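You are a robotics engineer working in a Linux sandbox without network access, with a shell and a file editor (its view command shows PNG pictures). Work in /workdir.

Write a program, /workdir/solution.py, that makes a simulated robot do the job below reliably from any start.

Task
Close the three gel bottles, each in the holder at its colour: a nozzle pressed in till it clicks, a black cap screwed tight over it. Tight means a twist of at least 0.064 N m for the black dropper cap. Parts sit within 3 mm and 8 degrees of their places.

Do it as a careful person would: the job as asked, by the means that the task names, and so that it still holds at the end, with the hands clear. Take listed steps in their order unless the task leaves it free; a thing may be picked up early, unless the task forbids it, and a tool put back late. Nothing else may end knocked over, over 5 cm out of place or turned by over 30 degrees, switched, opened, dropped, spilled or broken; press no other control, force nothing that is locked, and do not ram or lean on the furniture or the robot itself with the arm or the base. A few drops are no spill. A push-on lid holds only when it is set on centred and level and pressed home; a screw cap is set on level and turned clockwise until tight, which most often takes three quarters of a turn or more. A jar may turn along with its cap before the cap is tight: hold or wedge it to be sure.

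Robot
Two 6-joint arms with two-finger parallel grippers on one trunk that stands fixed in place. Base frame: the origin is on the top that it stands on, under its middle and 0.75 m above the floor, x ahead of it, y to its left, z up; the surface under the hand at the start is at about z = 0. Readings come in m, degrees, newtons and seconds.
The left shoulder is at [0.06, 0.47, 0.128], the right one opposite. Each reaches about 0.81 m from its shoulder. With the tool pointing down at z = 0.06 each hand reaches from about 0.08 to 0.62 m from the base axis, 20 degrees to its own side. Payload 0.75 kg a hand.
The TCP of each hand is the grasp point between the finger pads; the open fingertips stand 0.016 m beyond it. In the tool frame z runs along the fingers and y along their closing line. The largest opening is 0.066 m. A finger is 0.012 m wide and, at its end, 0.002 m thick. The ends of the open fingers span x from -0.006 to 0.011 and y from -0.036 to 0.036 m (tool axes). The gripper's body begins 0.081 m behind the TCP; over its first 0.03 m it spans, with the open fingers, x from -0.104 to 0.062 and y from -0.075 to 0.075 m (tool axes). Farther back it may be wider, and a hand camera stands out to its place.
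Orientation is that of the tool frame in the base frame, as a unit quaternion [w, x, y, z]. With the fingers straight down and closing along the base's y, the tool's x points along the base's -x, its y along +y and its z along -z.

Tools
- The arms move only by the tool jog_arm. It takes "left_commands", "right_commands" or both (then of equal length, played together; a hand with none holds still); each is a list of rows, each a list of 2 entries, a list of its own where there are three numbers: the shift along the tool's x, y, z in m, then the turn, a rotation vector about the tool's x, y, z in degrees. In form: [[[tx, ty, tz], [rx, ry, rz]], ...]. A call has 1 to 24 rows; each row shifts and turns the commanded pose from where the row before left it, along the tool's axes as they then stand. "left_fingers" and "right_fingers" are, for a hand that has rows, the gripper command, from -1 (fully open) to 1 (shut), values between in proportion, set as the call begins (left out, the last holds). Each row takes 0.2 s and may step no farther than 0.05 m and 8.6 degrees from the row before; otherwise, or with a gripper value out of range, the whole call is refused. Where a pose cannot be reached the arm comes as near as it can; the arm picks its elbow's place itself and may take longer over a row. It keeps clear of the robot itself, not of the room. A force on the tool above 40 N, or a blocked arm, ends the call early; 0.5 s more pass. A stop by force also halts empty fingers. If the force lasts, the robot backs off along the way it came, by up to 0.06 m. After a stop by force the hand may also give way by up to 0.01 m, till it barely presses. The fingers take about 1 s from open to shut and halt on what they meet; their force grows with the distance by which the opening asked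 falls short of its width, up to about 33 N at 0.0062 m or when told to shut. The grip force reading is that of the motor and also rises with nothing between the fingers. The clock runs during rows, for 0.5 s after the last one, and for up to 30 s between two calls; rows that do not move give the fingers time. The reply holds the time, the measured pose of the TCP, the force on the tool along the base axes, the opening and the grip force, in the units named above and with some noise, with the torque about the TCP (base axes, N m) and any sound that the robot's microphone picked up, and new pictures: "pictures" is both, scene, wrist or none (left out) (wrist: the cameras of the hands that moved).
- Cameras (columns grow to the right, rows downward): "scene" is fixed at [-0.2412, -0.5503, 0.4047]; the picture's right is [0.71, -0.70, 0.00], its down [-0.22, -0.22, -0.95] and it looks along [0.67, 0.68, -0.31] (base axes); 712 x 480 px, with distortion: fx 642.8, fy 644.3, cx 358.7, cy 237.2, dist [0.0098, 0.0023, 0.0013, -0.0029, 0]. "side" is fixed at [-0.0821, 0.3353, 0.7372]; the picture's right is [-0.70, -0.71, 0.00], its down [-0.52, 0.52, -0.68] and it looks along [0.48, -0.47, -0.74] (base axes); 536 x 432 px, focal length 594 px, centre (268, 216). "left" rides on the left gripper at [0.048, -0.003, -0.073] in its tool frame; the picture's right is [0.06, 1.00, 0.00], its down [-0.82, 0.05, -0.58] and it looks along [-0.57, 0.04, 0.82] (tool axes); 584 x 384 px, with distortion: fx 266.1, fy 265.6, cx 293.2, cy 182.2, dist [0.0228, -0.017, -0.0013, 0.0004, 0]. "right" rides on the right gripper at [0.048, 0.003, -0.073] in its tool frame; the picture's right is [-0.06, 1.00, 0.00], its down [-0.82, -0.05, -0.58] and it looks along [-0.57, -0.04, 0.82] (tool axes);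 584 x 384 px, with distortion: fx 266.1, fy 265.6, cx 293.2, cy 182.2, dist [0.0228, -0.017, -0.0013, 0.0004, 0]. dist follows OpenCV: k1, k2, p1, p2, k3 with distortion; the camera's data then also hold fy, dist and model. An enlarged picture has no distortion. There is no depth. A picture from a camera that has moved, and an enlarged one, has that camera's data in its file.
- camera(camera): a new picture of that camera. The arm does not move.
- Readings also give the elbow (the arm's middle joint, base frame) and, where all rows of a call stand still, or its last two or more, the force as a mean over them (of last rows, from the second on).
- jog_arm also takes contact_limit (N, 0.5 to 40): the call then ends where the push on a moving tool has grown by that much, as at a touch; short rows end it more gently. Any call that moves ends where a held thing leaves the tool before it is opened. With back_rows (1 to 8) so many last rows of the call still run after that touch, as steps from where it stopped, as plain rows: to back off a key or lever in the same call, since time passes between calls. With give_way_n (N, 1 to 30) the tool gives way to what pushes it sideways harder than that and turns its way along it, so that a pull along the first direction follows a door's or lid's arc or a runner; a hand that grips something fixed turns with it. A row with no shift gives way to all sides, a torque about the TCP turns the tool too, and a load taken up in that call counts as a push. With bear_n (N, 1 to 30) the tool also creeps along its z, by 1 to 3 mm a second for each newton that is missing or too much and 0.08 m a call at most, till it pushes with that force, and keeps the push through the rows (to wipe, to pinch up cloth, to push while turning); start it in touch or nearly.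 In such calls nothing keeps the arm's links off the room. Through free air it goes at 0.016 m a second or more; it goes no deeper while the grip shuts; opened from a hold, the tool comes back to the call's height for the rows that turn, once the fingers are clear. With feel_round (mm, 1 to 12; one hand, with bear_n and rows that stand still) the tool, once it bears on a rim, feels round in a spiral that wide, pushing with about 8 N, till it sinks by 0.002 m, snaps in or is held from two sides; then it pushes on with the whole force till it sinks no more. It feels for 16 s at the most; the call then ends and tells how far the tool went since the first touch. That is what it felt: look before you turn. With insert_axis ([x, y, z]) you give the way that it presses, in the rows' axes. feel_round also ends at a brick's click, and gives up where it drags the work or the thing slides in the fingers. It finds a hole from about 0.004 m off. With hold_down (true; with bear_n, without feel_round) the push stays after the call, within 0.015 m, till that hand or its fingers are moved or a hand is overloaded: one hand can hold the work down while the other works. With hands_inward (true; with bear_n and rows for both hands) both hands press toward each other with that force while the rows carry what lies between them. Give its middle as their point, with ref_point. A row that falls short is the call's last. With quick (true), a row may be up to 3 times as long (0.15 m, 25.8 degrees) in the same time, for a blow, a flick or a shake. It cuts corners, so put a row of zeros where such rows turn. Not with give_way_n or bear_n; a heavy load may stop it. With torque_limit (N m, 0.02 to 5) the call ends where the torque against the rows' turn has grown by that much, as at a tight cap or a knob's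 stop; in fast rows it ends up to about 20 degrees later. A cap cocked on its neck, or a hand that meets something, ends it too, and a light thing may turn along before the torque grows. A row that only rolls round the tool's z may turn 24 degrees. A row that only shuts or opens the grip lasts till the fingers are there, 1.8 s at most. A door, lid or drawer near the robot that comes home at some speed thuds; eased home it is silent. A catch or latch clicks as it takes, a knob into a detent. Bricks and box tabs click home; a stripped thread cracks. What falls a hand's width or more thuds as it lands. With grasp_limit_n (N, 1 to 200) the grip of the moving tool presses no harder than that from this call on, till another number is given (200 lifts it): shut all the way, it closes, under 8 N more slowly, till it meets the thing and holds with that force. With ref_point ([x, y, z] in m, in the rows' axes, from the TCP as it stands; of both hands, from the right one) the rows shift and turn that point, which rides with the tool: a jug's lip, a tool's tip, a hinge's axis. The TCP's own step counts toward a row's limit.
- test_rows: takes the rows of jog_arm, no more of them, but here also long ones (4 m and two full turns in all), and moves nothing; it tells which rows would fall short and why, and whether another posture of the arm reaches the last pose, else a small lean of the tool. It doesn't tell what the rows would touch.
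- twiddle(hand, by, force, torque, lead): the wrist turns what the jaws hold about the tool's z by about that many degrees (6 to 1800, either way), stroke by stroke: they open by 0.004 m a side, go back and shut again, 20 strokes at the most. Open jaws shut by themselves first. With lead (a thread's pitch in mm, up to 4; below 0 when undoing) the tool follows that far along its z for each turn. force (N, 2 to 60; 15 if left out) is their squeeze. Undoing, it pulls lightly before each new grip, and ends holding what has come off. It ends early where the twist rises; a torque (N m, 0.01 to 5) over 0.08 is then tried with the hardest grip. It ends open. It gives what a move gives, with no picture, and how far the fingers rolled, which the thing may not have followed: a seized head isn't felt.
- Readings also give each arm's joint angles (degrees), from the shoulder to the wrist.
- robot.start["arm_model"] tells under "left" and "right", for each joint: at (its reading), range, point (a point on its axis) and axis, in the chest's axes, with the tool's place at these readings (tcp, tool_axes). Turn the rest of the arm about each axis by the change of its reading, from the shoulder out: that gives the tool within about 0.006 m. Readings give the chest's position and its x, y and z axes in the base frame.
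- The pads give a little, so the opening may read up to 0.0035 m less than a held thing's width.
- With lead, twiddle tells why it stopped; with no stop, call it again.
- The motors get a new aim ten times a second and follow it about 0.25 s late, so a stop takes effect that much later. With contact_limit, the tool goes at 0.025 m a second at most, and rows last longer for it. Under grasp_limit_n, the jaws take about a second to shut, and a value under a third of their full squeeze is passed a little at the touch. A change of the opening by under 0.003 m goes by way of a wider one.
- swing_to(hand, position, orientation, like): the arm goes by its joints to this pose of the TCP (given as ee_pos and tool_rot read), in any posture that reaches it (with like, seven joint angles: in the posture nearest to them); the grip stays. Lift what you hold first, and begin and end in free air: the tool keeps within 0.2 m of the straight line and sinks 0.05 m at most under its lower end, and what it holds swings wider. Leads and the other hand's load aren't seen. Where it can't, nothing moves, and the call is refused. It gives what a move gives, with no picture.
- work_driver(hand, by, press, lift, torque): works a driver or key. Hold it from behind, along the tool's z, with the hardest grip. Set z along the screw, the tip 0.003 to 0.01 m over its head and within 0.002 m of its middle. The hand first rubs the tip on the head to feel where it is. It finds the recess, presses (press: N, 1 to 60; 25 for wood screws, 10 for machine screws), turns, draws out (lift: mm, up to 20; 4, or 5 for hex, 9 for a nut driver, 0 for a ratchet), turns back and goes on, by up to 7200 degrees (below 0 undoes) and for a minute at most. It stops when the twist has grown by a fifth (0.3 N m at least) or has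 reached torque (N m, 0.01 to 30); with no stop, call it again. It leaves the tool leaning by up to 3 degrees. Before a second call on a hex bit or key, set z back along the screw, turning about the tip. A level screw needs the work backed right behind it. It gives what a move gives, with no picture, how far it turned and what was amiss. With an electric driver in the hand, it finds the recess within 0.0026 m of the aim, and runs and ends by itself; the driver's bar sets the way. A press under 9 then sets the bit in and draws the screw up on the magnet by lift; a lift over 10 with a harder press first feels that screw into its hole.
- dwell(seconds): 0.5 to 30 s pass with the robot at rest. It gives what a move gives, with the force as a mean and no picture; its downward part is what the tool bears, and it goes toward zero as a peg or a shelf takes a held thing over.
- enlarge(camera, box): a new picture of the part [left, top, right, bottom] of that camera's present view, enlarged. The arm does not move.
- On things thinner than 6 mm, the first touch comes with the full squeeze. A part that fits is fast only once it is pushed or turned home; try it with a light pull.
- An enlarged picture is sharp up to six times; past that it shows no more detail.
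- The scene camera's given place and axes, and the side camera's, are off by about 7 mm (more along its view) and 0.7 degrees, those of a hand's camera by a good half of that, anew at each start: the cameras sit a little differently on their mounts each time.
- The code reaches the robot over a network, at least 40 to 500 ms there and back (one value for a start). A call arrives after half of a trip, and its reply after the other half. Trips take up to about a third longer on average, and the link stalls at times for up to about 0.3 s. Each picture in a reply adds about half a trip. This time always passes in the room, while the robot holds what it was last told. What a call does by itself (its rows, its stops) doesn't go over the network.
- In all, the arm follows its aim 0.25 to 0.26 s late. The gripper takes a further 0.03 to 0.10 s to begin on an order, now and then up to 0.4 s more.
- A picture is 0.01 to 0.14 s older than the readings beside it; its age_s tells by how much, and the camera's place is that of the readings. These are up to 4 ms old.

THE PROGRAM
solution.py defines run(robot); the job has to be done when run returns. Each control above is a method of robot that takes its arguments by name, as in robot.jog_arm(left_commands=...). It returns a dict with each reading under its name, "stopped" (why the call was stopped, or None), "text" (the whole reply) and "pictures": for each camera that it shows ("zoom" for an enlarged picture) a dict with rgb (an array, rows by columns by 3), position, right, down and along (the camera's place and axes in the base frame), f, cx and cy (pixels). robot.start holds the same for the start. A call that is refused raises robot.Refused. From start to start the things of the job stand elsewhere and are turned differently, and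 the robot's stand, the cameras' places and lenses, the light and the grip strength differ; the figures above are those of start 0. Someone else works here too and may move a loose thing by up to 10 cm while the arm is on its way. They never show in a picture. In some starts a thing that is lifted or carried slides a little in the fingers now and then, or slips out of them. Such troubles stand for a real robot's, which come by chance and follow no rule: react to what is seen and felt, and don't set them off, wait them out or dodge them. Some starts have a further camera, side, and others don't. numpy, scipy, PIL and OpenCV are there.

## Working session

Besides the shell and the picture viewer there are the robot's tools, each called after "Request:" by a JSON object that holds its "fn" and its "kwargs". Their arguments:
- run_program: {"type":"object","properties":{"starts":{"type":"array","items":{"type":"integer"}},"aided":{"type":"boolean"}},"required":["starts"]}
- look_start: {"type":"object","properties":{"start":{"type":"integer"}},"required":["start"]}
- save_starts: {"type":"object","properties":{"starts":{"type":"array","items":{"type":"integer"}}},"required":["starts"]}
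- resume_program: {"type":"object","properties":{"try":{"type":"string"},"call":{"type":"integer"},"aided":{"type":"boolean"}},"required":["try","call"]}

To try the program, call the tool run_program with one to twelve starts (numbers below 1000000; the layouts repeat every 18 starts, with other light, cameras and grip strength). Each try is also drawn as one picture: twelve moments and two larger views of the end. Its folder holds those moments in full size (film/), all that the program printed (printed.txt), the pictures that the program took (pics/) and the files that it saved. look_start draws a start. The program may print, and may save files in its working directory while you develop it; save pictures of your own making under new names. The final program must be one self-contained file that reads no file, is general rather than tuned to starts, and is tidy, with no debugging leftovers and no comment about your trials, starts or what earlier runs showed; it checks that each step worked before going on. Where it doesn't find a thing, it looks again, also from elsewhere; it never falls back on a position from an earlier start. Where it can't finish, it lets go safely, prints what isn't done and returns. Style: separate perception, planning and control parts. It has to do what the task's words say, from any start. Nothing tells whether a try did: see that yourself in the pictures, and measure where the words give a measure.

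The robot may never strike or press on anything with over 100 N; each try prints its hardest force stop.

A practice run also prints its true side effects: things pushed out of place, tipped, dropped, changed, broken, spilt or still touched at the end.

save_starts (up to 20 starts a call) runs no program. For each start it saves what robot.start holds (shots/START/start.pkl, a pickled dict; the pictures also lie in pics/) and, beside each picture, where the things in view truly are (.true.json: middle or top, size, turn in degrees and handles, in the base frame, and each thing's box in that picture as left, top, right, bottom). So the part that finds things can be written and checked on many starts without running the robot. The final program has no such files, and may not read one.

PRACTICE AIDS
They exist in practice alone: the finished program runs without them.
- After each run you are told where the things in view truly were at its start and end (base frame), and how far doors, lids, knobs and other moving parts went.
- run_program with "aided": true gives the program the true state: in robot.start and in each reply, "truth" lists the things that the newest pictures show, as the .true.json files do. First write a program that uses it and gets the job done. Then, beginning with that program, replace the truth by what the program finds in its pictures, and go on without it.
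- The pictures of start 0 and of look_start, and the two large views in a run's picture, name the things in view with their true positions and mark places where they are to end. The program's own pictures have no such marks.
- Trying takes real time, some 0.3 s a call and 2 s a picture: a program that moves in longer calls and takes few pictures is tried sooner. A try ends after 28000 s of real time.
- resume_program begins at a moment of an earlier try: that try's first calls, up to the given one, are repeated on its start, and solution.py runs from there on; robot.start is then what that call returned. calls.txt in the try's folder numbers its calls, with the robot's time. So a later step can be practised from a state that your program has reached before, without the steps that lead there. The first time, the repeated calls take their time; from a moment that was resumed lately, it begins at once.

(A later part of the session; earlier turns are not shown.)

```bash
cd /workdir; d=$(ls -d runs/* | tail -1); echo $d; cut -c1-260 $d/log.txt | sed 's/np.float64//g' | grep -v "truth.*'foot_top_z': \[0.00\?[09]\?, 0.0[45]"
```

```text
runs/014_start227
nozzle right 3.393499249116582 True
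hover refit [-0.45 -0.76  0.02  0.    0.    1.91] 0.8448466321019559
slide err [-0.28 -0.82  1.07  0.12  0.13  0.13] 171
near refit [ 0.21  0.59  0.03  0.    0.   -0.89] 0.7401524450134879
trim err [ 0.36 -0.18  0.24 -0.04  0.18  1.1 ] 174
175 shut pos [391.07   0.33  41.4 ] F [9.8, 13.2, 3.1] T -0.02 op 12.6 gf 29.0 slack [-0.04  0.04 -0.3  -0.    0.45 -0.01] []
go err [-0.09 -0.03 -0.36 -0.15 -0.65  0.17]
bottle [ 0.15  0.01 -0.01  0.    0.   -0.88] 0.8038106938369577
slide err [-3.02 -0.48 -2.34 -0.11  0.33 -0.07]
    foot [ 0.46 -0.   14.23] lean 0.8 182
    foot [ 0.68 -0.43  8.63] lean 1.4 183
184 press 5 pos [235.2   28.78 118.18] F [-2.2, -2.2, 3.4] T -0.01 op 12.4 gf 29.2 slack [-0.01  1.06  0.95 -0.09 -0.26  0.09] []
    foot [ 0.63 -0.99  5.64] lean 1.8 184
185 press 12 pos [234.6   28.89 114.77] F [0.4, 5.1, 12.9] T 0.01 op 12.5 gf 28.9 slack [-0.11  1.9   1.34 -0.22 -0.16  0.05] []
    foot [ 0.04 -1.1   2.26] lean 2.2 185
186 press 18 pos [234.39  29.29 110.15] F [-3.7, -5.7, 15.9] T -0.03 op 12.5 gf 28.7 slack [-0.1   2.13  2.36 -0.31 -0.71  0.06] ['heard: snap']
    foot [-0.2  -1.09 -2.31] lean 3.0 186
    foot [-0.41 -1.58 -1.8 ] lean 3.1 187
nozzle left 1.3023141803788174 True
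hover refit [-0.32 -0.1   0.02  0.    0.    9.7 ] 0.8330411047626223
slide err [-2.77 -0.31 -0.61  0.25  0.42 -0.44] 195
near refit [ 0.24 -0.31  0.03  0.    0.    8.91] 0.7241299288172142
trim err [ 0.37  0.19  0.47  0.05 -0.47 -8.47] 199
200 shut pos [392.22  44.05  42.69] F [4.0, -7.0, 0.2] T -0.03 op 12.4 gf 28.6 slack [-0.   -0.   -0.05  0.1   0.26 -0.13] []
go err [-0.72 -0.3  -0.04  0.   -0.39  0.12]
bottle [ 0.67 -1.01 -0.01  0.    0.    0.74] 0.7561840677024129
slide err [ 0.17  0.81 -1.3   0.44  0.29  0.06]
    foot [ 1.16 -0.95 12.48] lean 0.7 211
    foot [ 0.41 -0.63  7.38] lean 0.7 212
213 press 5 pos [174.02  33.37 118.42] F [0.9, -2.8, 11.2] T -0.01 op 12.4 gf 28.6 slack [-0.03  1.11  0.66  0.03  0.14 -0.04] []
    foot [ 0.2  -0.35  5.58] lean 0.7 213
214 press 12 pos [173.82  33.77 113.7 ] F [1.1, -6.1, 15.9] T 0.03 op 12.4 gf 29.0 slack [-0.02  1.68  0.77  0.04  0.68 -0.03] ['heard: snap']
    foot [-0.    0.14  0.87] lean 0.7 214
    foot [0.1  0.14 0.87] lean 0.7 215
nozzle right 1.7276938804103623 True
hover refit [-0.65  0.05  0.01  0.    0.   -3.87] 0.6463496038143327
slide err [-2.54 -1.53 -0.03 -0.25  0.63 -0.18] 223
near refit [-0.38 -0.57 -0.    0.    0.   -2.56] 0.09881513308298272
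trim err [ 1.16  0.25  1.86 -0.74  0.06  2.2 ] 231
232 shut pos [438.05 -52.51  41.55] F [1.0, 0.1, -1.0] T 0.03 op 12.5 gf 29.2 slack [ 0.02 -0.    0.4   0.06 -0.21 -0.04] []
go err [ 0.73  0.45  5.84  0.42 -0.25 -0.05]
bottle [-0.78 -0.78 -0.02  0.    0.   -1.04] 0.8161402357263154
slide err [-0.79  0.08 -2.99 -0.34  0.04 -0.07]
    foot [ 0.58  1.24 14.77] lean 0.3 243
    foot [0.46 0.18 6.66] lean 0.8 244
245 press 5 pos [295.49  18.85 118.73] F [0.2, 1.4, 12.8] T -0.03 op 12.5 gf 29.1 slack [-0.01  1.43  0.55 -0.2   0.04  0.09] []
    foot [ 0.   -0.35  4.56] lean 1.0 245
246 press 12 pos [295.69  18.85 114.03] F [1.4, 2.1, 17.6] T 0.0 op 12.5 gf 28.8 slack [-0.05  1.92  1.17 -0.26  0.08  0.04] ['heard: snap']
    foot [ 0.21 -0.57 -0.11] lean 1.4 246
    foot [ 0.3  -0.27 -0.01] lean 1.4 247
checkpoint nozzles call 250 clock 428.1 cpu 6
cap right 0.6648937163564922 True
hover refit [ 0.14  0.06 -0.01  0.    0.   -4.7 ] 0.9214825398428234
slide err [ 0.44 -0.61 -0.36 -0.11 -0.15  0.56] 254
near refit [  0.09   0.09   0.15   0.     0.   -18.99] 0.7022480561442634
trim err [ 0.32  0.2  -1.02  0.24 -0.19 18.11] 258
259 shut pos [ 350.47 -137.02   31.98] F [2.0, 3.2, -0.2] T 0.01 op 25.1 gf 16.9 slack [ 0.03  0.03 -0.08 -0.04  0.19 -0.2 ] []
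in hand [ 0.75  0.07 -1.96 -0.13 -1.15 -0.13] 0.9 [ 1.23  0.07 20.62]
in hand [ 0.02  0.02 -0.4   0.02 -0.54 -0.08] 0.9 [ 1.25  0.08 20.22]
bottle [-0.38 -2.01  0.01  0.    0.    0.11] 0.8862582529007859
    foot [-0.85 -0.64 27.15] lean 0.3 q6 -159.9 265
    foot [ 0.15  0.13 27.59] lean 0.1 q6 -159.9 268
    foot [ 0.16  0.12 20.19] lean 0.1 q6 -159.9 269
    foot [ 0.47 -0.28 20.68] lean 0.3 q6 -159.7 270
    foot [ 0.4  -0.01 10.73] lean 1.0 q6 -159.7 271
272 press 2 pos [231.86  24.09 105.42] F [-3.6, -9.3, 1.4] T 0.03 op 25.1 gf 17.4 slack [-0.07  0.81  0.45 -0.05  0.1  -0.28] []
    foot [-0.13  0.53  8.22] lean 1.1 q6 -159.4 272
273 press 3 pos [232.15  24.99 105.02] F [-2.9, -8.8, 5.0] T -0.03 op 25.1 gf 17.1 slack [-0.    0.98  0.95 -0.07 -0.1  -0.16] []
    foot [0.16 1.43 7.81] lean 1.1 q6 -159.3 273
274 press 4 pos [232.15  25.19 104.91] F [-1.1, -3.2, 7.7] T 0.04 op 25.1 gf 17.8 slack [-0.04  1.08  1.16 -0.02 -0.4  -0.41] []
    foot [0.17 1.54 7.71] lean 1.4 q6 -158.8 274
275 press 4 pos [232.25  25.49 104.92] F [-1.2, -4.5, 8.4] T -0.01 op 25.1 gf 17.0 slack [-0.06  1.12  1.11  0.07 -0.33 -0.23] []
    foot [0.3  1.77 7.71] lean 1.6 q6 -158.6 275
   truth {'name': 'black dropper cap', 'centre': [0.231, 0.027, 0.104], 'size': [0.026, 0.025, 0.043], 'yaw': -177.0, 'tilt': 0, 'foot_top_z': [0.082, 0.126]}
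277 roll -139 lag 0.11 T 0.04 foot [0.49 1.74 7.53] 
278 roll -119 lag -0.07 T -0.02 foot [0.23 1.7  7.35] 
279 roll -99 lag -0.02 T 0.02 foot [0.18 1.44 7.14] 
280 roll -79 lag 0.03 T 0.0 foot [-0.08  0.92  7.14] 
282 roll -59 lag -0.0 T 0.06 foot [-0.26  0.66  6.95] 
283 roll -39 lag 0.07 T 0.06 foot [-0.63  0.55  6.85] 
284 roll -19 lag 0.1 T 0.04 foot [-0.99  0.49  6.83] 
285 roll 1 lag -0.22 T 0.03 foot [-1.07  0.82  6.64] 
287 roll 22 lag -0.25 T 0.01 foot [-1.4   1.17  6.44] 
288 roll 41 lag -0.12 T 0.02 foot [-1.42  1.41  6.35] 
289 roll 61 lag -0.04 T -0.01 foot [-1.41  1.47  6.22] 
290 roll 81 lag -0.03 T 0.05 foot [-1.49  1.74  6.11] 
292 roll 101 lag -0.04 T 0.06 foot [-0.9   1.7   5.81] 
293 roll 122 lag -0.25 T 0.0 foot [-0.42  1.77  5.5 ] 
294 roll 142 lag -0.32 T 0.05 foot [-0.16  1.75  5.13] 
295 roll 162 lag -0.25 T 0.04 foot [-0.17  2.22  5.02] 
   truth {'name': 'black dropper cap', 'centre': [0.231, 0.027, 0.102], 'size': [0.026, 0.025, 0.043], 'yaw': -136.0, 'tilt': 0, 'foot_top_z': [0.08, 0.123]}
   truth {'name': 'bottle holder', 'centre': [0.23, 0.023, 0.022], 'size': [0.192, 0.064, 0.026], 'yaw': -10.0, 'tilt': 0, 'foot_top_z': [0.009, 0.035]}
304 roll -140 lag 0.28 T -0.02 foot [0.73 2.04 6.19] 
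305 roll -120 lag 0.11 T 0.01 foot [0.88 1.64 6.1 ] 
306 roll -100 lag 0.29 T 0.03 foot [1.28 1.01 5.81] 
307 roll -80 lag 0.3 T -0.01 foot [1.31 0.24 5.61] 
309 roll -61 lag 0.35 T 0.03 foot [ 0.85 -0.22  5.22] 
310 roll -40 lag 0.3 T 0.04 foot [-0.02 -0.66  4.82] 
311 roll -21 lag 0.43 T 0.01 foot [-1.   -1.09  4.79] 
312 roll -1 lag 0.48 T 0.01 foot [-1.56 -0.3   4.37] 
314 roll 19 lag 0.3 T 0.0 foot [-2.21 -0.26  4.06] 
315 roll 39 lag 0.59 T 0.02 foot [-2.93  0.45  4.04] 
316 roll 59 lag 0.55 T 0.02 foot [-3.36  1.2   3.93] 
317 roll 79 lag 0.17 T 0.0 foot [-3.44  1.81  3.72] 
319 roll 99 lag 0.11 T 0.03 foot [-3.29  2.06  3.71] 
320 roll 119 lag 0.08 T -0.01 foot [-1.33  2.17  3.14] 
321 roll 139 lag 0.42 T 0.08 foot [-1.39  2.07  3.13] 
322 roll 159 lag 0.31 T 0.03 foot [-1.04  2.24  2.94] 
   truth {'name': 'black dropper cap', 'centre': [0.229, 0.025, 0.1], 'size': [0.026, 0.025, 0.043], 'yaw': -89.0, 'tilt': 1, 'foot_top_z': [0.078, 0.122]}
   truth {'name': 'bottle holder', 'centre': [0.23, 0.022, 0.022], 'size': [0.192, 0.064, 0.026], 'yaw': -10.0, 'tilt': 0, 'foot_top_z': [0.009, 0.035]}
331 roll -141 lag 0.55 T 0.03 foot [-0.56  1.3   4.08] 
332 roll -121 lag 0.46 T 0.05 foot [-0.66  1.13  3.92] 
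333 roll -101 lag 0.38 T 0.03 foot [-0.89  0.67  3.83] 
334 roll -81 lag 1.05 T 0.12 foot [-0.84  0.43  3.73] 
336 roll -63 lag 1.75 T 0.32 foot [-1.43  0.74  3.26] 
   truth {'name': 'black dropper cap', 'centre': [0.23, 0.025, 0.099], 'size': [0.026, 0.025, 0.043], 'yaw': -179.0, 'tilt': 1, 'foot_top_z': [0.078, 0.121]}
   truth {'name': 'bottle holder', 'centre': [0.23, 0.022, 0.022], 'size': [0.192, 0.064, 0.026], 'yaw': -10.0, 'tilt': 0, 'foot_top_z': [0.009, 0.035]}
placed [ 2.21 -2.1   8.21 -0.41 -0.45 -1.01] 0.6684252327728769
   truth {'name': 'black dropper cap', 'centre': [0.231, 0.026, 0.099], 'size': [0.026, 0.025, 0.043], 'yaw': -179.0, 'tilt': 0, 'foot_top_z': [0.078, 0.121]}
cap right 0.6063328388058458 True
hover refit [ 0.26 -0.21  0.    0.    0.   -3.36] 0.8253111379555415
slide err [ 1.44  0.29  0.08 -0.12  0.06  0.18] 346
near refit [ 0.26 -0.    0.08  0.    0.    9.38] 0.6936213753652516
trim err [-0.42  0.53 -0.15 -0.14  0.55 -9.98] 349
350 shut pos [ 281.84 -180.58   32.77] F [-2.0, -2.4, -1.2] T -0.01 op 24.3 gf 17.5 slack [-0.02  0.02  0.03 -0.17 -0.16  0.13] []
in hand [ 0.67 -0.09 -1.19 -0.01 -0.6   0.08] 0.89 [ 0.6  -0.09 22.25]
in hand [ 0.15  0.07 -0.47 -0.17 -0.64 -0.02] 0.89 [ 0.75 -0.02 21.78]
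bottle [-0.62  1.56 -0.    0.    0.   -1.48] 0.845223897340956
    foot [-1.74  0.72 28.18] lean 0.2 q6 7.3 355
    foot [-0.37 -0.2  28.4 ] lean 0.7 q6 7.5 357
    foot [ 0.32  0.44 20.37] lean 0.1 q6 7.2 358
    foot [-0.33 -0.15 19.55] lean 0.3 q6 7.1 365
    foot [-0.38 -0.04 15.53] lean 0.5 q6 7.1 366
367 press 2 pos [172.77  38.94 113.85] F [-0.2, -0.9, 6.4] T 0.01 op 24.3 gf 15.3 slack [ 0.01  1.05  0.45 -0.1  -0.16 -0.09] []
    foot [-0.38 -0.4  15.13] lean 0.6 q6 7.2 367
368 press 3 pos [172.76  39.14 113.75] F [2.4, 5.2, 10.4] T 0.02 op 24.3 gf 15.7 slack [ 0.03  1.25  0.54 -0.24  0.07  0.13] []
    foot [-0.41 -0.17 15.02] lean 0.6 q6 7.1 368
369 press 4 pos [172.68  38.05 106.73] F [0.1, -0.6, 3.6] T -0.03 op 24.3 gf 15.4 slack [-0.06  0.78  0.36 -0.02  0.09 -0.39] []
    foot [-0.49 -1.57  8.03] lean 1.2 q6 7.4 369
370 press 4 pos [172.48  38.25 106.02] F [0.5, -1.1, 10.3] T 0.01 op 24.3 gf 14.9 slack [-0.02  1.31  0.66 -0.21  0.04 -0.33] []
    foot [-0.7  -1.36  7.32] lean 1.2 q6 7.8 370
   truth {'name': 'black dropper cap', 'centre': [0.171, 0.039, 0.104], 'size': [0.026, 0.025, 0.043], 'yaw': 108.0, 'tilt': 7, 'foot_top_z': [0.081, 0.128]}
   truth {'name': 'black dropper cap', 'centre': [0.231, 0.026, 0.099], 'size': [0.026, 0.025, 0.043], 'yaw': -179.0, 'tilt': 0, 'foot_top_z': [0.078, 0.121]}
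372 twiddle pos [171.94  39.6  107.33] F [-0.6, -0.8, 0.5] T -0.02 op 24.5 gf 12.6 slack [0. 0. 0. 0. 0. 0.] ['fingers rolled: 143.0', 'strokes: 5', 'stopped: the arm has no room for the strokes']
    foot [-1.5   0.93  8.58] lean 5.7 q6 146.6 372
placed [-1.09  1.08 -0.08 -0.93 -2.29  0.07] 0.26010178305250103
   truth {'name': 'black dropper cap', 'centre': [0.173, 0.04, 0.147], 'size': [0.026, 0.025, 0.043], 'yaw': -33.0, 'tilt': 1, 'foot_top_z': [0.126, 0.169]}
   truth {'name': 'black dropper cap', 'centre': [0.231, 0.026, 0.099], 'size': [0.026, 0.025, 0.043], 'yaw': -179.0, 'tilt': 0, 'foot_top_z': [0.078, 0.121]}
cap right 1.0614797689656013 True
hover refit [ 0.23 -0.06  0.01  0.    0.    2.44] 0.9296198632643392
slide err [ 0.45  0.21  2.01  0.37  0.31 -0.05] 380
near refit [ 0.23  0.21  0.15  0.    0.   -0.34] 0.8228549507297855
trim err [ 0.49 -0.19 -1.05  0.29  0.25 -0.43] 387
388 shut pos [116.51 -90.98  22.97] F [-0.1, -1.1, 1.0] T -0.02 op 25.4 gf 18.2 slack [ 0.02  0.02 -0.02  0.12  0.14 -0.05] []
in hand [ 0.8  -0.08 -0.88  0.06 -0.94 -0.13] 0.82 [ 0.81 -0.08 21.67]
in hand [-0.02  0.01 -0.23 -0.01 -0.29 -0.15] 0.83 [ 0.79 -0.06 21.44]
bottle [-0.13 -1.98  0.01  0.    0.   -1.43] 0.8534818889929888
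    foot [ 0.05 -0.76 29.66] lean 0.3 q6 -159.8 394
    foot [ 0.4  -0.34 27.48] lean 0.4 q6 -159.8 396
    foot [ 0.09  1.27 19.5 ] lean 0.2 q6 -159.6 397
    foot [ 0.18  0.29 18.52] lean 1.4 q6 -159.0 404
    foot [-0.28 -0.77 14.89] lean 0.9 q6 -159.0 405
406 press 2 pos [292.64  11.88 109.97] F [-0.7, 0.5, 1.5] T 0.03 op 25.4 gf 17.8 slack [-0.    0.87  0.25 -0.04  0.29 -0.14] []
    foot [-0.21 -0.62 11.57] lean 0.7 q6 -158.8 406
407 press 3 pos [291.65  11.49 106.78] F [-2.0, -4.7, 2.7] T 0.02 op 25.4 gf 18.9 slack [-0.11  1.32 -0.13  0.01  0.62  0.04] []
    foot [-1.19 -1.04  8.38] lean 0.7 q6 -158.9 407
408 press 4 pos [292.94  12.11 106.11] F [5.6, 11.0, 13.2] T 0.0 op 25.4 gf 17.9 slack [ 0.01  1.29  0.72  0.15  0.37 -0.01] []
    foot [ 0.22 -0.38  7.72] lean 1.0 q6 -158.9 408
409 press 4 pos [292.93  12.12 106.12] F [-1.4, -0.1, 8.9] T 0.01 op 25.4 gf 18.6 slack [ 0.    1.51  0.47 -0.08  0.32  0.01] []
    foot [ 0.24 -0.32  7.73] lean 1.1 q6 -158.9 409
   truth {'name': 'black dropper cap', 'centre': [0.292, 0.013, 0.104], 'size': [0.026, 0.025, 0.043], 'yaw': -159.0, 'tilt': 1, 'foot_top_z': [0.082, 0.126]}
   truth {'name': 'black dropper cap', 'centre': [0.17, 0.037, 0.104], 'size': [0.026, 0.025, 0.043], 'yaw': -33.0, 'tilt': 0, 'foot_top_z': [0.082, 0.125]}
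   truth {'name': 'black dropper cap', 'centre': [0.231, 0.026, 0.099], 'size': [0.026, 0.025, 0.043], 'yaw': -179.0, 'tilt': 0, 'foot_top_z': [0.078, 0.121]}
411 roll -139 lag 0.27 T 0.01 foot [ 0.37 -0.56  7.56] 
412 roll -119 lag 0.38 T 0.01 foot [ 0.36 -0.53  7.25] 
413 roll -99 lag 0.14 T 0.02 foot [ 0.21 -0.66  6.87] 
414 roll -79 lag 0.24 T 0.02 foot [ 0.05 -1.19  6.68] 
416 roll -59 lag 0.04 T 0.02 foot [ 0.02 -1.27  6.42] 
417 roll -39 lag 0.1 T 0.03 foot [-0.19 -1.5   6.48] 
418 roll -19 lag 0.24 T 0.04 foot [-0.53 -1.87  6.48] 
419 roll 1 lag -0.1 T 0.04 foot [-0.27 -1.18  6.08] 
421 roll 21 lag -0.06 T 0.01 foot [ 0.12 -0.35  5.32] 
422 roll 41 lag 0.3 T 0.0 foot [ 0.06 -0.45  5.02] 
423 roll 61 lag -0.22 T 0.02 foot [-0.07 -1.22  4.91] 
424 roll 81 lag -0.13 T -0.01 foot [-0.05 -0.95  4.62] 
426 roll 101 lag 0.21 T -0.02 foot [-0.18 -1.25  4.66] 
427 roll 121 lag -0.21 T 0.01 foot [-0.16 -1.13  4.39] 
428 roll 141 lag -0.04 T -0.02 foot [-0.23 -0.81  4.2 ] 
429 roll 161 lag -0.01 T 0.03 foot [ 0.05 -0.75  3.82] 
   truth {'name': 'black dropper cap', 'centre': [0.291, 0.013, 0.102], 'size': [0.026, 0.025, 0.043], 'yaw': -123.0, 'tilt': 1, 'foot_top_z': [0.08, 0.124]}
   truth {'name': 'black dropper cap', 'centre': [0.17, 0.037, 0.104], 'size': [0.026, 0.025, 0.043], 'yaw': -33.0, 'tilt': 0, 'foot_top_z': [0.082, 0.125]}
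   truth {'name': 'black dropper cap', 'centre': [0.231, 0.025, 0.099], 'size': [0.026, 0.025, 0.043], 'yaw': -179.0, 'tilt': 0, 'foot_top_z': [0.078, 0.121]}
   truth {'name': 'bottle holder', 'centre': [0.23, 0.021, 0.022], 'size': [0.192, 0.064, 0.026], 'yaw': -10.0, 'tilt': 0, 'foot_top_z': [0.009, 0.035]}
438 roll -140 lag 0.58 T 0.03 foot [0.95 0.65 3.98] 
439 roll -120 lag 0.87 T 0.04 foot [ 0.75 -0.37  3.57] 
440 roll -100 lag 0.35 T 0.02 foot [ 0.52 -1.09  3.44] 
441 roll -80 lag 0.33 T 0.05 foot [ 0.32 -1.93  3.52] 
443 roll -60 lag 0.54 T 0.02 foot [-0.07 -2.2   3.29] 
444 roll -40 lag 0.54 T 0.06 foot [-0.2  -2.2   2.91] 
445 roll -20 lag 0.39 T 0.01 foot [-0.74 -2.68  2.66] 
446 roll 0 lag 0.19 T 0.05 foot [-1.19 -2.64  2.46] 
448 roll 20 lag 0.39 T 0.04 foot [-1.07 -1.94  1.68] 
449 roll 39 lag 0.58 T 0.0 foot [-1.39 -2.52  1.65] 
450 roll 60 lag 0.41 T 0.02 foot [-1.59 -2.49  1.35] 
451 roll 79 lag 0.62 T 0.04 foot [-1.69 -2.44  1.17] 
453 roll 99 lag 0.51 T 0.06 foot [-1.66 -2.66  0.81] 
454 roll 119 lag 0.62 T 0.09 foot [-1.72 -2.84  0.72] 
455 roll 139 lag 0.78 T 0.02 foot [-1.7  -2.85  0.53] 
456 roll 159 lag 0.62 T 0.06 foot [-1.87 -2.49  0.64] 
   truth {'name': 'black dropper cap', 'centre': [0.289, 0.01, 0.1], 'size': [0.026, 0.025, 0.043], 'yaw': -90.0, 'tilt': 4, 'foot_top_z': [0.078, 0.123]}
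   truth {'name': 'black dropper cap', 'centre': [0.17, 0.036, 0.104], 'size': [0.026, 0.025, 0.043], 'yaw': -33.0, 'tilt': 0, 'foot_top_z': [0.082, 0.125]}
   truth {'name': 'black dropper cap', 'centre': [0.23, 0.025, 0.099], 'size': [0.026, 0.025, 0.043], 'yaw': -179.0, 'tilt': 0, 'foot_top_z': [0.078, 0.121]}
   truth {'name': 'bottle holder', 'centre': [0.23, 0.021, 0.022], 'size': [0.192, 0.064, 0.026], 'yaw': -10.0, 'tilt': 0, 'foot_top_z': [0.009, 0.035]}
465 roll -141 lag 0.49 T 0.01 foot [-3.74 -1.62 -0.09] 
466 roll -121 lag 0.65 T 0.02 foot [-4.16 -1.67 -0.2 ] 
467 roll -101 lag 1.06 T 0.16 foot [-4.54 -1.82 -0.11] 
468 roll -82 lag 1.58 T 0.21 foot [-5.65 -0.46 -0.64] 
470 roll -63 lag 1.53 T 0.22 foot [-5.1  0.8 -3.1] 
471 roll -43 lag 1.14 T 0.16 foot [-5.1   1.62 -2.31] 
472 roll -23 lag 0.85 T 0.16 foot [-3.45  1.88 -1.18] 
473 roll -3 lag 0.88 T 0.17 foot [0.39 0.81 0.85] 
475 roll 17 lag 0.01 T 0.01 foot [ 8.82 -0.35  0.64] 
```

```bash
cd /workdir; ls; ls dev dev/src; wc -l dev/src/*.py; cat dev/src/00_head.py dev/src/10_things.py
```

```text
dev
pics
runs
shots
solution.py
start0
dev:
__pycache__
an1.pkl
an1.py
an1.txt
an2.py
an3.py
an4.py
build.py
cal1.pkl
cal1.py
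draw.py
fing1.pkl
fing1.py
fing2.pkl
fing2.py
fk1.py
fr1.py
fr2.npy
fr2.py
geo1.py
geo2.py
geo3.py
geo4.py
harness.py
lay.py
lay2.py
lib0.py
m.png
m2.png
mont.py
mont2.py
o.py
o1.txt
o2.txt
off.py
parts_0.pkl
parts_1.pkl
parts_10.pkl
parts_11.pkl
parts_12.pkl
parts_13.pkl
parts_14.pkl
parts_15.pkl
parts_16.pkl
parts_2.pkl
parts_3.pkl
parts_4.pkl
parts_5.pkl
parts_6.pkl
parts_7.pkl
parts_8.pkl
parts_9.pkl
rect1.py
rect2.py
scene0.png
scene1.png
scene2.png
sol.py
src
t.py
t_cal.pkl
t_cal.py
t_lag.py
t_parts.py
t_plan.py
t_route.py
vis0.py
x1.py
x2.py
x3.py
x4.py
x5.py
x6.py
xc.py
zoomchk.py

dev/src:
00_head.py
10_things.py
20_perception.py
30_planning.py
40_control.py
50_job.py
  175 dev/src/00_head.py
  231 dev/src/10_things.py
  624 dev/src/20_perception.py
  317 dev/src/30_planning.py
  144 dev/src/40_control.py
   72 dev/src/50_job.py
 1563 total
"""Close three gel bottles: stand each in its pocket, click a nozzle in, screw a cap on.

Parts of this file: geometry, perception, planning, control, and the job that ties them together.
Lengths are in metres and angles in radians unless a name says otherwise.
"""
import copy
import itertools
from dataclasses import dataclass, field, replace

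import cv2
import numpy as np
from scipy import ndimage
from scipy.spatial.transform import Rotation

cv2.setNumThreads(1)

MM = 1e-3
DEG = np.pi / 180
SIDES = ("left", "right")
COLOURS = ("red", "green", "blue")


# ======================================================================================
# Geometry
# ======================================================================================

UP = np.array([0.0, 0.0, 1.0])
DOWN = np.diag([-1.0, 1.0, -1.0])


def unit(v):
    return v / np.maximum(np.linalg.norm(v, axis=-1, keepdims=True), 1e-12)


def turn(vector):
    """Rotation matrices of rotation vectors."""
    vector = np.asarray(vector, float)
    return Rotation.from_rotvec(vector.reshape(-1, 3)).as_matrix().reshape(vector.shape[:-1] + (3, 3))


def turn_vector(matrix):
    return Rotation.from_matrix(matrix).as_rotvec()


def about(axis, angle):
    """Rotation matrices about the x, y or z axis (0, 1, 2)."""
    angle = np.asarray(angle, float)
    i, j = (axis + 1) % 3, (axis + 2) % 3
    out = np.zeros(angle.shape + (3, 3))
    out[..., axis, axis] = 1
    out[..., i, i] = out[..., j, j] = np.cos(angle)
    out[..., j, i] = np.sin(angle)
    out[..., i, j] = -out[..., j, i]
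    return out


def frame(rotation=np.eye(3), position=(0, 0, 0)):
    """Homogeneous transforms; both arguments may be stacks."""
    rotation, position = np.asarray(rotation, float), np.asarray(position, float)
    out = np.zeros(np.broadcast_shapes(rotation.shape[:-2], position.shape[:-1]) + (4, 4))
    out[..., :3, :3] = rotation
    out[..., :3, 3] = position
    out[..., 3, 3] = 1
    return out


def level_frame(x, y, z, yaw=0.0):
    return frame(about(2, yaw), (x, y, z))


def inverse(pose):
    back = np.swapaxes(pose[..., :3, :3], -1, -2)
    return frame(back, -(back @ pose[..., :3, 3, None])[..., 0])


def apply(pose, points):
    """Points carried by a pose, or by each pose of a stack."""
    points = np.asarray(points, float)
    if pose.ndim == 2:
        return points @ pose[:3, :3].T + pose[:3, 3]
    return points @ np.swapaxes(pose[..., :3, :3], -1, -2) + pose[..., None, :3, 3]


def shifted(pose, offset):
    out = pose.copy()
    out[..., :3, 3] += offset
    return out


def nudged(pose, step, centre=None):
    """A pose shifted by step[:3] and turned by step[3:] about a centre (base axes)."""
    centre = pose[:3, 3] if centre is None else centre
    rotation = turn(step[3:])
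    return frame(rotation @ pose[:3, :3], centre + rotation @ (pose[:3, 3] - centre) + step[:3])


def difference(pose, base):
    """The step that nudges base into pose."""
    return np.r_[pose[:3, 3] - base[:3, 3], turn_vector(pose[:3, :3] @ base[:3, :3].T)]


def heading(pose):
    return np.arctan2(pose[1, 0], pose[0, 0])


def lean(pose):
    """Angle between a pose's z axis and the vertical."""
    return np.arccos(np.clip(pose[..., 2, 2], -1, 1))


def wrap(angle, period=2 * np.pi):
    return (angle + period / 2) % period - period / 2


def align(a, b):
    """The least rotation that takes direction a to direction b."""
    normal = np.cross(a, b)
    return turn(unit(normal) * np.arctan2(np.linalg.norm(normal), a @ b))


class Chain:
    """Kinematics of one arm: waist, shoulder, elbow and a three-joint wrist."""

    JOINTS = [0, 1, 3, 4, 5, 6]

    def __init__(self, start, side):
        model = start["arm_model"][side]
        chest = frame(np.array(start["chest axes"]).T, start["chest position"])
        points = apply(chest, np.array(model["point"])[self.JOINTS])
        at = np.array(model["at"])[self.JOINTS] * DEG
        self.limits = np.array(model["range"])[self.JOINTS] * DEG
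        self.sign = np.sign(model["axis"][0][2])
        self.shoulder = points[1]
        self.upper = about(1, -at[1]) @ about(2, -self.sign * at[0]) @ (points[2] - points[1]) * (1, 0, 1)
        self.fore = np.linalg.norm(points[4] - points[2])
        self.hand = np.linalg.norm(apply(chest, model["tcp"]) - points[4])

    def links(self, q):
        """Tool pose, elbow, wrist and joint axes at the joint angles q (one set or a stack)."""
        q = np.asarray(q, float)
        waist = about(2, self.sign * q[..., 0])
        upper = waist @ about(1, q[..., 1])
        fore = upper @ about(1, q[..., 2])
        roll = fore @ about(2, self.sign * q[..., 3])
        tool = roll @ about(1, q[..., 4]) @ about(2, self.sign * q[..., 5])
        elbow = self.shoulder + upper @ self.upper
        wrist = elbow + fore[..., 2] * self.fore
        axes = np.stack([self.sign * waist[..., 2], waist[..., 1], waist[..., 1],
                         self.sign * fore[..., 2], roll[..., 1], self.sign * tool[..., 2]], -2)
        return frame(tool, wrist + tool[..., 2] * self.hand), elbow, wrist, axes

    def pose(self, q):
        return self.links(q)[0]

    def jacobian(self, q, point):
        """How a point that rides on the tool moves with each joint."""
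        _, elbow, wrist, axes = self.links(q)
        return np.cross(axes, point - np.array([self.shoulder, self.shoulder, elbow, wrist, wrist, wrist])).T

    def joints(self, pose):
        """Joint angles for tool poses, elbow up and wrist bent down; NaN where out of reach."""
        wrist = pose[..., :3, 3] - pose[..., :3, 2] * self.hand - self.shoulder
        azimuth = np.arctan2(wrist[..., 1], wrist[..., 0])
        span, upper = np.linalg.norm(wrist, axis=-1), np.linalg.norm(self.upper)
        offset = np.arctan2(self.upper[0], self.upper[2])
        with np.errstate(invalid="ignore"):
            bend = np.arccos((span ** 2 - upper ** 2 - self.fore ** 2) / (2 * upper * self.fore))
        rise = np.arctan2(self.fore * np.sin(bend), upper + self.fore * np.cos(bend))
        shoulder = np.arccos(wrist[..., 2] / span) - rise - offset
        elbow = bend + offset
        rest = about(1, -shoulder - elbow) @ about(2, -azimuth) @ pose[..., :3, :3]
        return np.stack([self.sign * azimuth, shoulder, elbow,
                         self.sign * np.arctan2(rest[..., 1, 2], rest[..., 0, 2]),
                         np.arccos(np.clip(rest[..., 2, 2], -1, 1)),
                         self.sign * np.arctan2(rest[..., 2, 1], -rest[..., 2, 0])], -1)


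# ======================================================================================
# The things of the job
# ======================================================================================

BOARD_SIZE, BOARD_TOP = (0.5, 0.26), 0.009
RACK_SIZE, RACK_TOP, RACK_AHEAD = (0.132, 0.027), 0.021, 0.080
RACK_HOLES, RACK_FLOOR = (-0.048, 0.0, 0.048), 0.012
HOLDER_SIZE, HOLDER_TOP = (0.192, 0.064), 0.035
POCKET_ALONG = {"green": -0.062, "red": 0.0, "blue": 0.062}
POCKET_ACROSS, POCKET_WIDTH, POCKET_FLOOR = 0.0037, 0.0363, 0.015
DOT_ACROSS, DOT_RADIUS = -0.0234, 0.0065
LEAFLET_SIZE, LEAFLET_FOOT, LEAFLET_SLOPE = (0.42, 0.297), 0.007, 60 * DEG

# How a surface looks: brightness of a wall, extra brightness when it faces up, strength of its colour.
WHITE, BLACK, PAINT, LABEL, BORE = (0.6, 0.4, 0), (0.05, 0, 0), (0.55, 0, 1), (0.55, 0, 0), (0.3, 0, 0)
BACKGROUND = (0.58, 0, 0)

# Weights of red, green and blue that bring out a step in brightness or in a colour.
BRIGHT = np.array([0.2, 0.3, 0.5])
TINT = {"red": np.array([0.25, -0.6, 0]), "green": np.array([-0.6, 0.25, 0]),
        "blue": np.array([-0.6, 0, 0.25]), None: np.zeros(3)}
GREY_ON_WOOD = np.array([-0.45, 0.08, 0.62])


def ring(z, half_x, half_y=None, corner=None, centre=(0, 0)):
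    """Corners of a level circle or rounded rectangle, anticlockwise."""
    half_y = half_x if half_y is None else half_y
    corner = half_x if corner is None else corner
    angle = (np.arange(32) + 0.5) * np.pi / 16
    way = np.c_[np.cos(angle), np.sin(angle)]
    flat = np.sign(way) * (half_x - corner, half_y - corner) + way * corner * 1.003 + centre
    return np.c_[flat, np.full(32, z)]


def rectangle(z, size, centre=(0, 0)):
    return np.c_[np.array([(-1, -1), (1, -1), (1, 1), (-1, 1)]) * size / 2 + centre, np.full(4, z)]


def along(corners, spacing):
    """Evenly spaced points on a line through corners, with their tangents and the stretch they lie on."""
    steps = np.diff(corners, axis=0)
    ends = np.r_[0, np.cumsum(np.linalg.norm(steps, axis=1))]
    count = max(1, round(ends[-1] / spacing))
    at = (np.arange(count) + 0.5) * ends[-1] / count
    stretch = np.searchsorted(ends, at) - 1
    tangents = unit(steps[stretch])
    return corners[stretch] + tangents * (at - ends[stretch])[:, None], tangents, stretch


@dataclass
class Edges:
    """Points on a model's edges, with the colour step from the right of each edge to its left."""
    points: np.ndarray
    tangents: np.ndarray
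    steps: np.ndarray

    def __getitem__(self, chosen):
        return Edges(self.points[chosen], self.tangents[chosen], self.steps[chosen])

    def __add__(self, other):
        return Edges(np.vstack([self.points, other.points]), np.vstack([self.tangents, other.tangents]),
                     np.vstack([self.steps, other.steps]))


def outline(corners, spacing, step, closed=True):
    points, tangents, _ = along(np.vstack([corners, corners[:1]]) if closed else corners, spacing)
    return Edges(points, tangents, np.tile(step, (len(points), 1)))


class Solid:
    """A union of convex pieces, each spanned by two rings, that can predict its edges in a picture."""

    def __init__(self, spacing, pieces):
        self.looks = np.array([look for _, _, look in pieces] + [BACKGROUND])
        self.corners = np.array([np.vstack(piece[:2]) for piece in pieces])
        normals, offsets, samples = [], [], []
        for index, (low, high, _) in enumerate(pieces):
            walls = unit(np.cross(np.roll(low, -1, 0) - low, high - low))
            normals.append(np.vstack([walls, -UP, UP]))
            offsets.append(np.r_[(walls * low).sum(1), -low[0, 2], high[0, 2]])
            first = index * (len(low) + 2)
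            for lid, corners in enumerate((low, high), len(low)):
                points, tangents, wall = along(np.vstack([corners, corners[:1]]), spacing)
                samples += [(*sample, first + k, first + lid, True) for *sample, k in zip(points, tangents, wall)]
            for k in range(len(low)):
                points, tangents, _ = along(np.array([low[k], high[k]]), spacing)
                samples += [(*sample, first + k, first + (k - 1) % len(low), False)
                            for sample in zip(points, tangents)]
        self.normals, self.offsets = np.array(normals, np.float32), np.array(offsets, np.float32)
        self.points, self.tangents, self.face_a, self.face_b, self.sharp = map(np.array, zip(*samples))

    def cast(self, eye, targets, up):
        """For rays from the eye to targets: the share of the way to the first hit, and how the hit looks."""
        rates = self.normals @ (targets - eye).T.astype(np.float32)
        room = (self.offsets - self.normals @ eye - 0.03 * MM).astype(np.float32)
        with np.errstate(divide="ignore", invalid="ignore"):
            shares = room[..., None] / rates
        entries = np.where(rates < 0, shares, -np.inf)
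        entry = entries.max(1)
        entry[entry > np.where(rates > 0, shares, np.inf).min(1)] = np.inf
        piece, ray = entry.argmin(0), np.arange(len(targets))
        facing = np.maximum(self.normals[piece, entries[piece, :, ray].argmax(1)] @ up, 0)
        look = self.looks[np.where(np.isfinite(entry[piece, ray]), piece, -1)]
        return entry[piece, ray], np.c_[look[:, 0] + look[:, 1] * facing, look[:, 2]]

    def edges(self, eye, up, colour):
        """The edges that show from a place; eye and up are given in the solid's frame."""
        front = (self.normals @ eye > self.offsets).ravel()
        a, b = front[self.face_a], front[self.face_b]
        chosen = np.flatnonzero(np.where(self.sharp, a | b, a != b))
        chosen = chosen[self.cast(eye, self.points[chosen], up)[0] > 0.997]
        points, tangents = self.points[chosen], self.tangents[chosen]
        across = np.cross(unit(eye - points), tangents)
        looks = self.cast(eye, np.vstack([points + side * 0.3 * MM * unit(across) for side in (1, -1)]), up)[1]
        step = looks[:len(points)] - looks[len(points):]
        shows = (np.abs(step) @ (1, 0.5) > 0.15) & (np.linalg.norm(across, axis=1) > 0.3)
        step = step[shows] / np.maximum(np.abs(step[shows]) @ (1, 0.5), 0.4)[:, None]
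        return Edges(points[shows], tangents[shows], step[:, :1] * BRIGHT + step[:, 1:] * TINT[colour])


def turned(look, *sections):
    """Pieces of a round body from sections (low z, low radius, high z, high radius) in millimetres."""
    return [(ring(z0 * MM, r0 * MM), ring(z1 * MM, r1 * MM), look) for z0, r0, z1, r1 in sections]


def block(look, z0, z1, half_x, half_y, corner):
    return [(*(ring(z * MM, half_x * MM, half_y * MM, corner * MM) for z in (z0, z1)), look)]


@dataclass(eq=False)
class Kind:
    """A sort of part. Its frame has the origin under its foot and z along its axis."""
    name: str
    solid: Solid
    length: float
    radius: float
    bulk: float             # height of the middle of its bulk
    detail: float           # size of the smallest feature that tells where it is
    sure: float             # score above which a fit needs no second opinion
    width: float            # where the fingers hold it
    grip_heights: tuple     # for a grip along its axis, and for one from the side
    lying: float            # its tilt when it lies on a flat floor
    rights_itself: float    # a tilt at which it may be let go and still comes to stand
    square: bool = False


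BOTTLE = Kind(
    "bottle",
    Solid(3 * MM, block(PAINT, 0, 56, 17, 17, 3) + turned(PAINT, (56, 16, 62, 10.5))
          + turned(WHITE, (62, 9.5, 76, 9.5)) + turned(BORE, (70, 6.5, 76.1, 6.5))),
    length=76 * MM, radius=17 * MM, bulk=30 * MM, detail=2 * MM, sure=0.8, width=34 * MM,
    grip_heights=(44 * MM, 34 * MM), lying=90 * DEG, rights_itself=0.0, square=True)
NOZZLE = Kind(
    "nozzle",
    Solid(1.5 * MM, turned(WHITE, (0, 5, 2.5, 6.2), (2.5, 6.2, 9, 6.2), (9, 8.75, 11.5, 8.75),
                           (11.5, 7, 20, 7), (20, 3.8, 32, 1.6))),
    length=32 * MM, radius=8.75 * MM, bulk=13 * MM, detail=1 * MM, sure=0.68, width=14 * MM,
    grip_heights=(18.8 * MM, 18.4 * MM), lying=101.6 * DEG, rights_itself=8 * DEG)
CAP = Kind(
    "cap",
    Solid(2.2 * MM, turned(BLACK, (0, 12.9, 24, 12.9), (24, 12.9, 26.5, 12), (26.5, 12, 28, 10),
                           (28, 8.3, 41.5, 7.3), (41.5, 7.3, 43, 6))),
    length=43 * MM, radius=12.9 * MM, bulk=17 * MM, detail=1.8 * MM, sure=0.92, width=25.8 * MM,
    grip_heights=(12 * MM, 14 * MM), lying=90 * DEG, rights_itself=0.0)


@dataclass(eq=False)
class Part:
    kind: Kind
    colour: str
    pose: np.ndarray
    score: float = 0.0

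    @property
    def middle(self):
        return apply(self.pose, UP * self.kind.bulk)

    @property
    def upright(self):
        return lean(self.pose) < 8 * DEG

    def __str__(self):
        return f"{self.colour} {self.kind.name}" if self.colour else self.kind.name


@dataclass
class Scene:
    """What is known of the room. The fixtures' frames lie on the table, z up."""
    holder: np.ndarray
    board: np.ndarray = None
    leaflet: np.ndarray = None
    parts: list = field(default_factory=list)

    def pocket(self, colour):
        return self.holder @ level_frame(POCKET_ALONG[colour], POCKET_ACROSS, POCKET_FLOOR)

    def floor(self, point):
        """Height of what an upright part would stand on at a point."""
        x, y, _ = apply(inverse(self.board), point)
        if np.hypot(np.abs(x - np.array(RACK_HOLES)).min(), y - RACK_AHEAD) < 5 * MM:
            return RACK_FLOOR
        if abs(x) < RACK_SIZE[0] / 2 and abs(y - RACK_AHEAD) < RACK_SIZE[1] / 2:
            return RACK_TOP
        return BOARD_TOP if abs(x) < BOARD_SIZE[0] / 2 and abs(y) < BOARD_SIZE[1] / 2 else 0.0


LEAFLET_FACE = frame(about(0, LEAFLET_SLOPE), (0, 0, LEAFLET_FOOT))
LEAFLET_CORNERS = apply(LEAFLET_FACE, rectangle(0, LEAFLET_SIZE, (0, LEAFLET_SIZE[1] / 2)))

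FIXTURE_EDGES = {
    "holder": sum((outline(rectangle(HOLDER_TOP, (POCKET_WIDTH,) * 2, (x, POCKET_ACROSS)), 4 * MM, -BRIGHT)
                   + outline(ring(HOLDER_TOP, DOT_RADIUS, centre=(x, DOT_ACROSS)), 2.5 * MM, TINT[colour])
                   for colour, x in POCKET_ALONG.items()),
                  outline(rectangle(HOLDER_TOP, HOLDER_SIZE), 4 * MM, BRIGHT)),
    "board": sum((outline(ring(RACK_TOP, 6.8 * MM, centre=(x, RACK_AHEAD)), 4 * MM, -BRIGHT) for x in RACK_HOLES),
                 outline(rectangle(BOARD_TOP, BOARD_SIZE), 8 * MM, GREY_ON_WOOD)),
    "leaflet": outline(LEAFLET_CORNERS[[3, 0, 1, 2]], 12 * MM, BRIGHT, closed=False),
}

# One finger in the tool frame, y counted outward from the fingertip: the corners that outline it in
# the hand's camera, and rectangles (z, x from, x to, y from, y to) that enclose it.
FINGER_OUTLINE = np.array([(-19.5, 4.7, -36), (-1.7, 0, 15.6), (8.2, 0, 15.6), (8.2, 2, 15.6), (13.4, 12.8, -10)]) * MM
FINGER_SECTIONS = np.array([(15.6, -2, 8.2, 0, 2), (-10, -11, 13.4, 2.3, 13), (-45, -23, 24, 5.5, 27),
                            (-70, -23, 24, 7, 27)]) * MM
WIDE_OPEN = 0.066


def finger(points, opening, side):
    return (points + (0, opening / 2, 0)) * (1, side, 1)
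```

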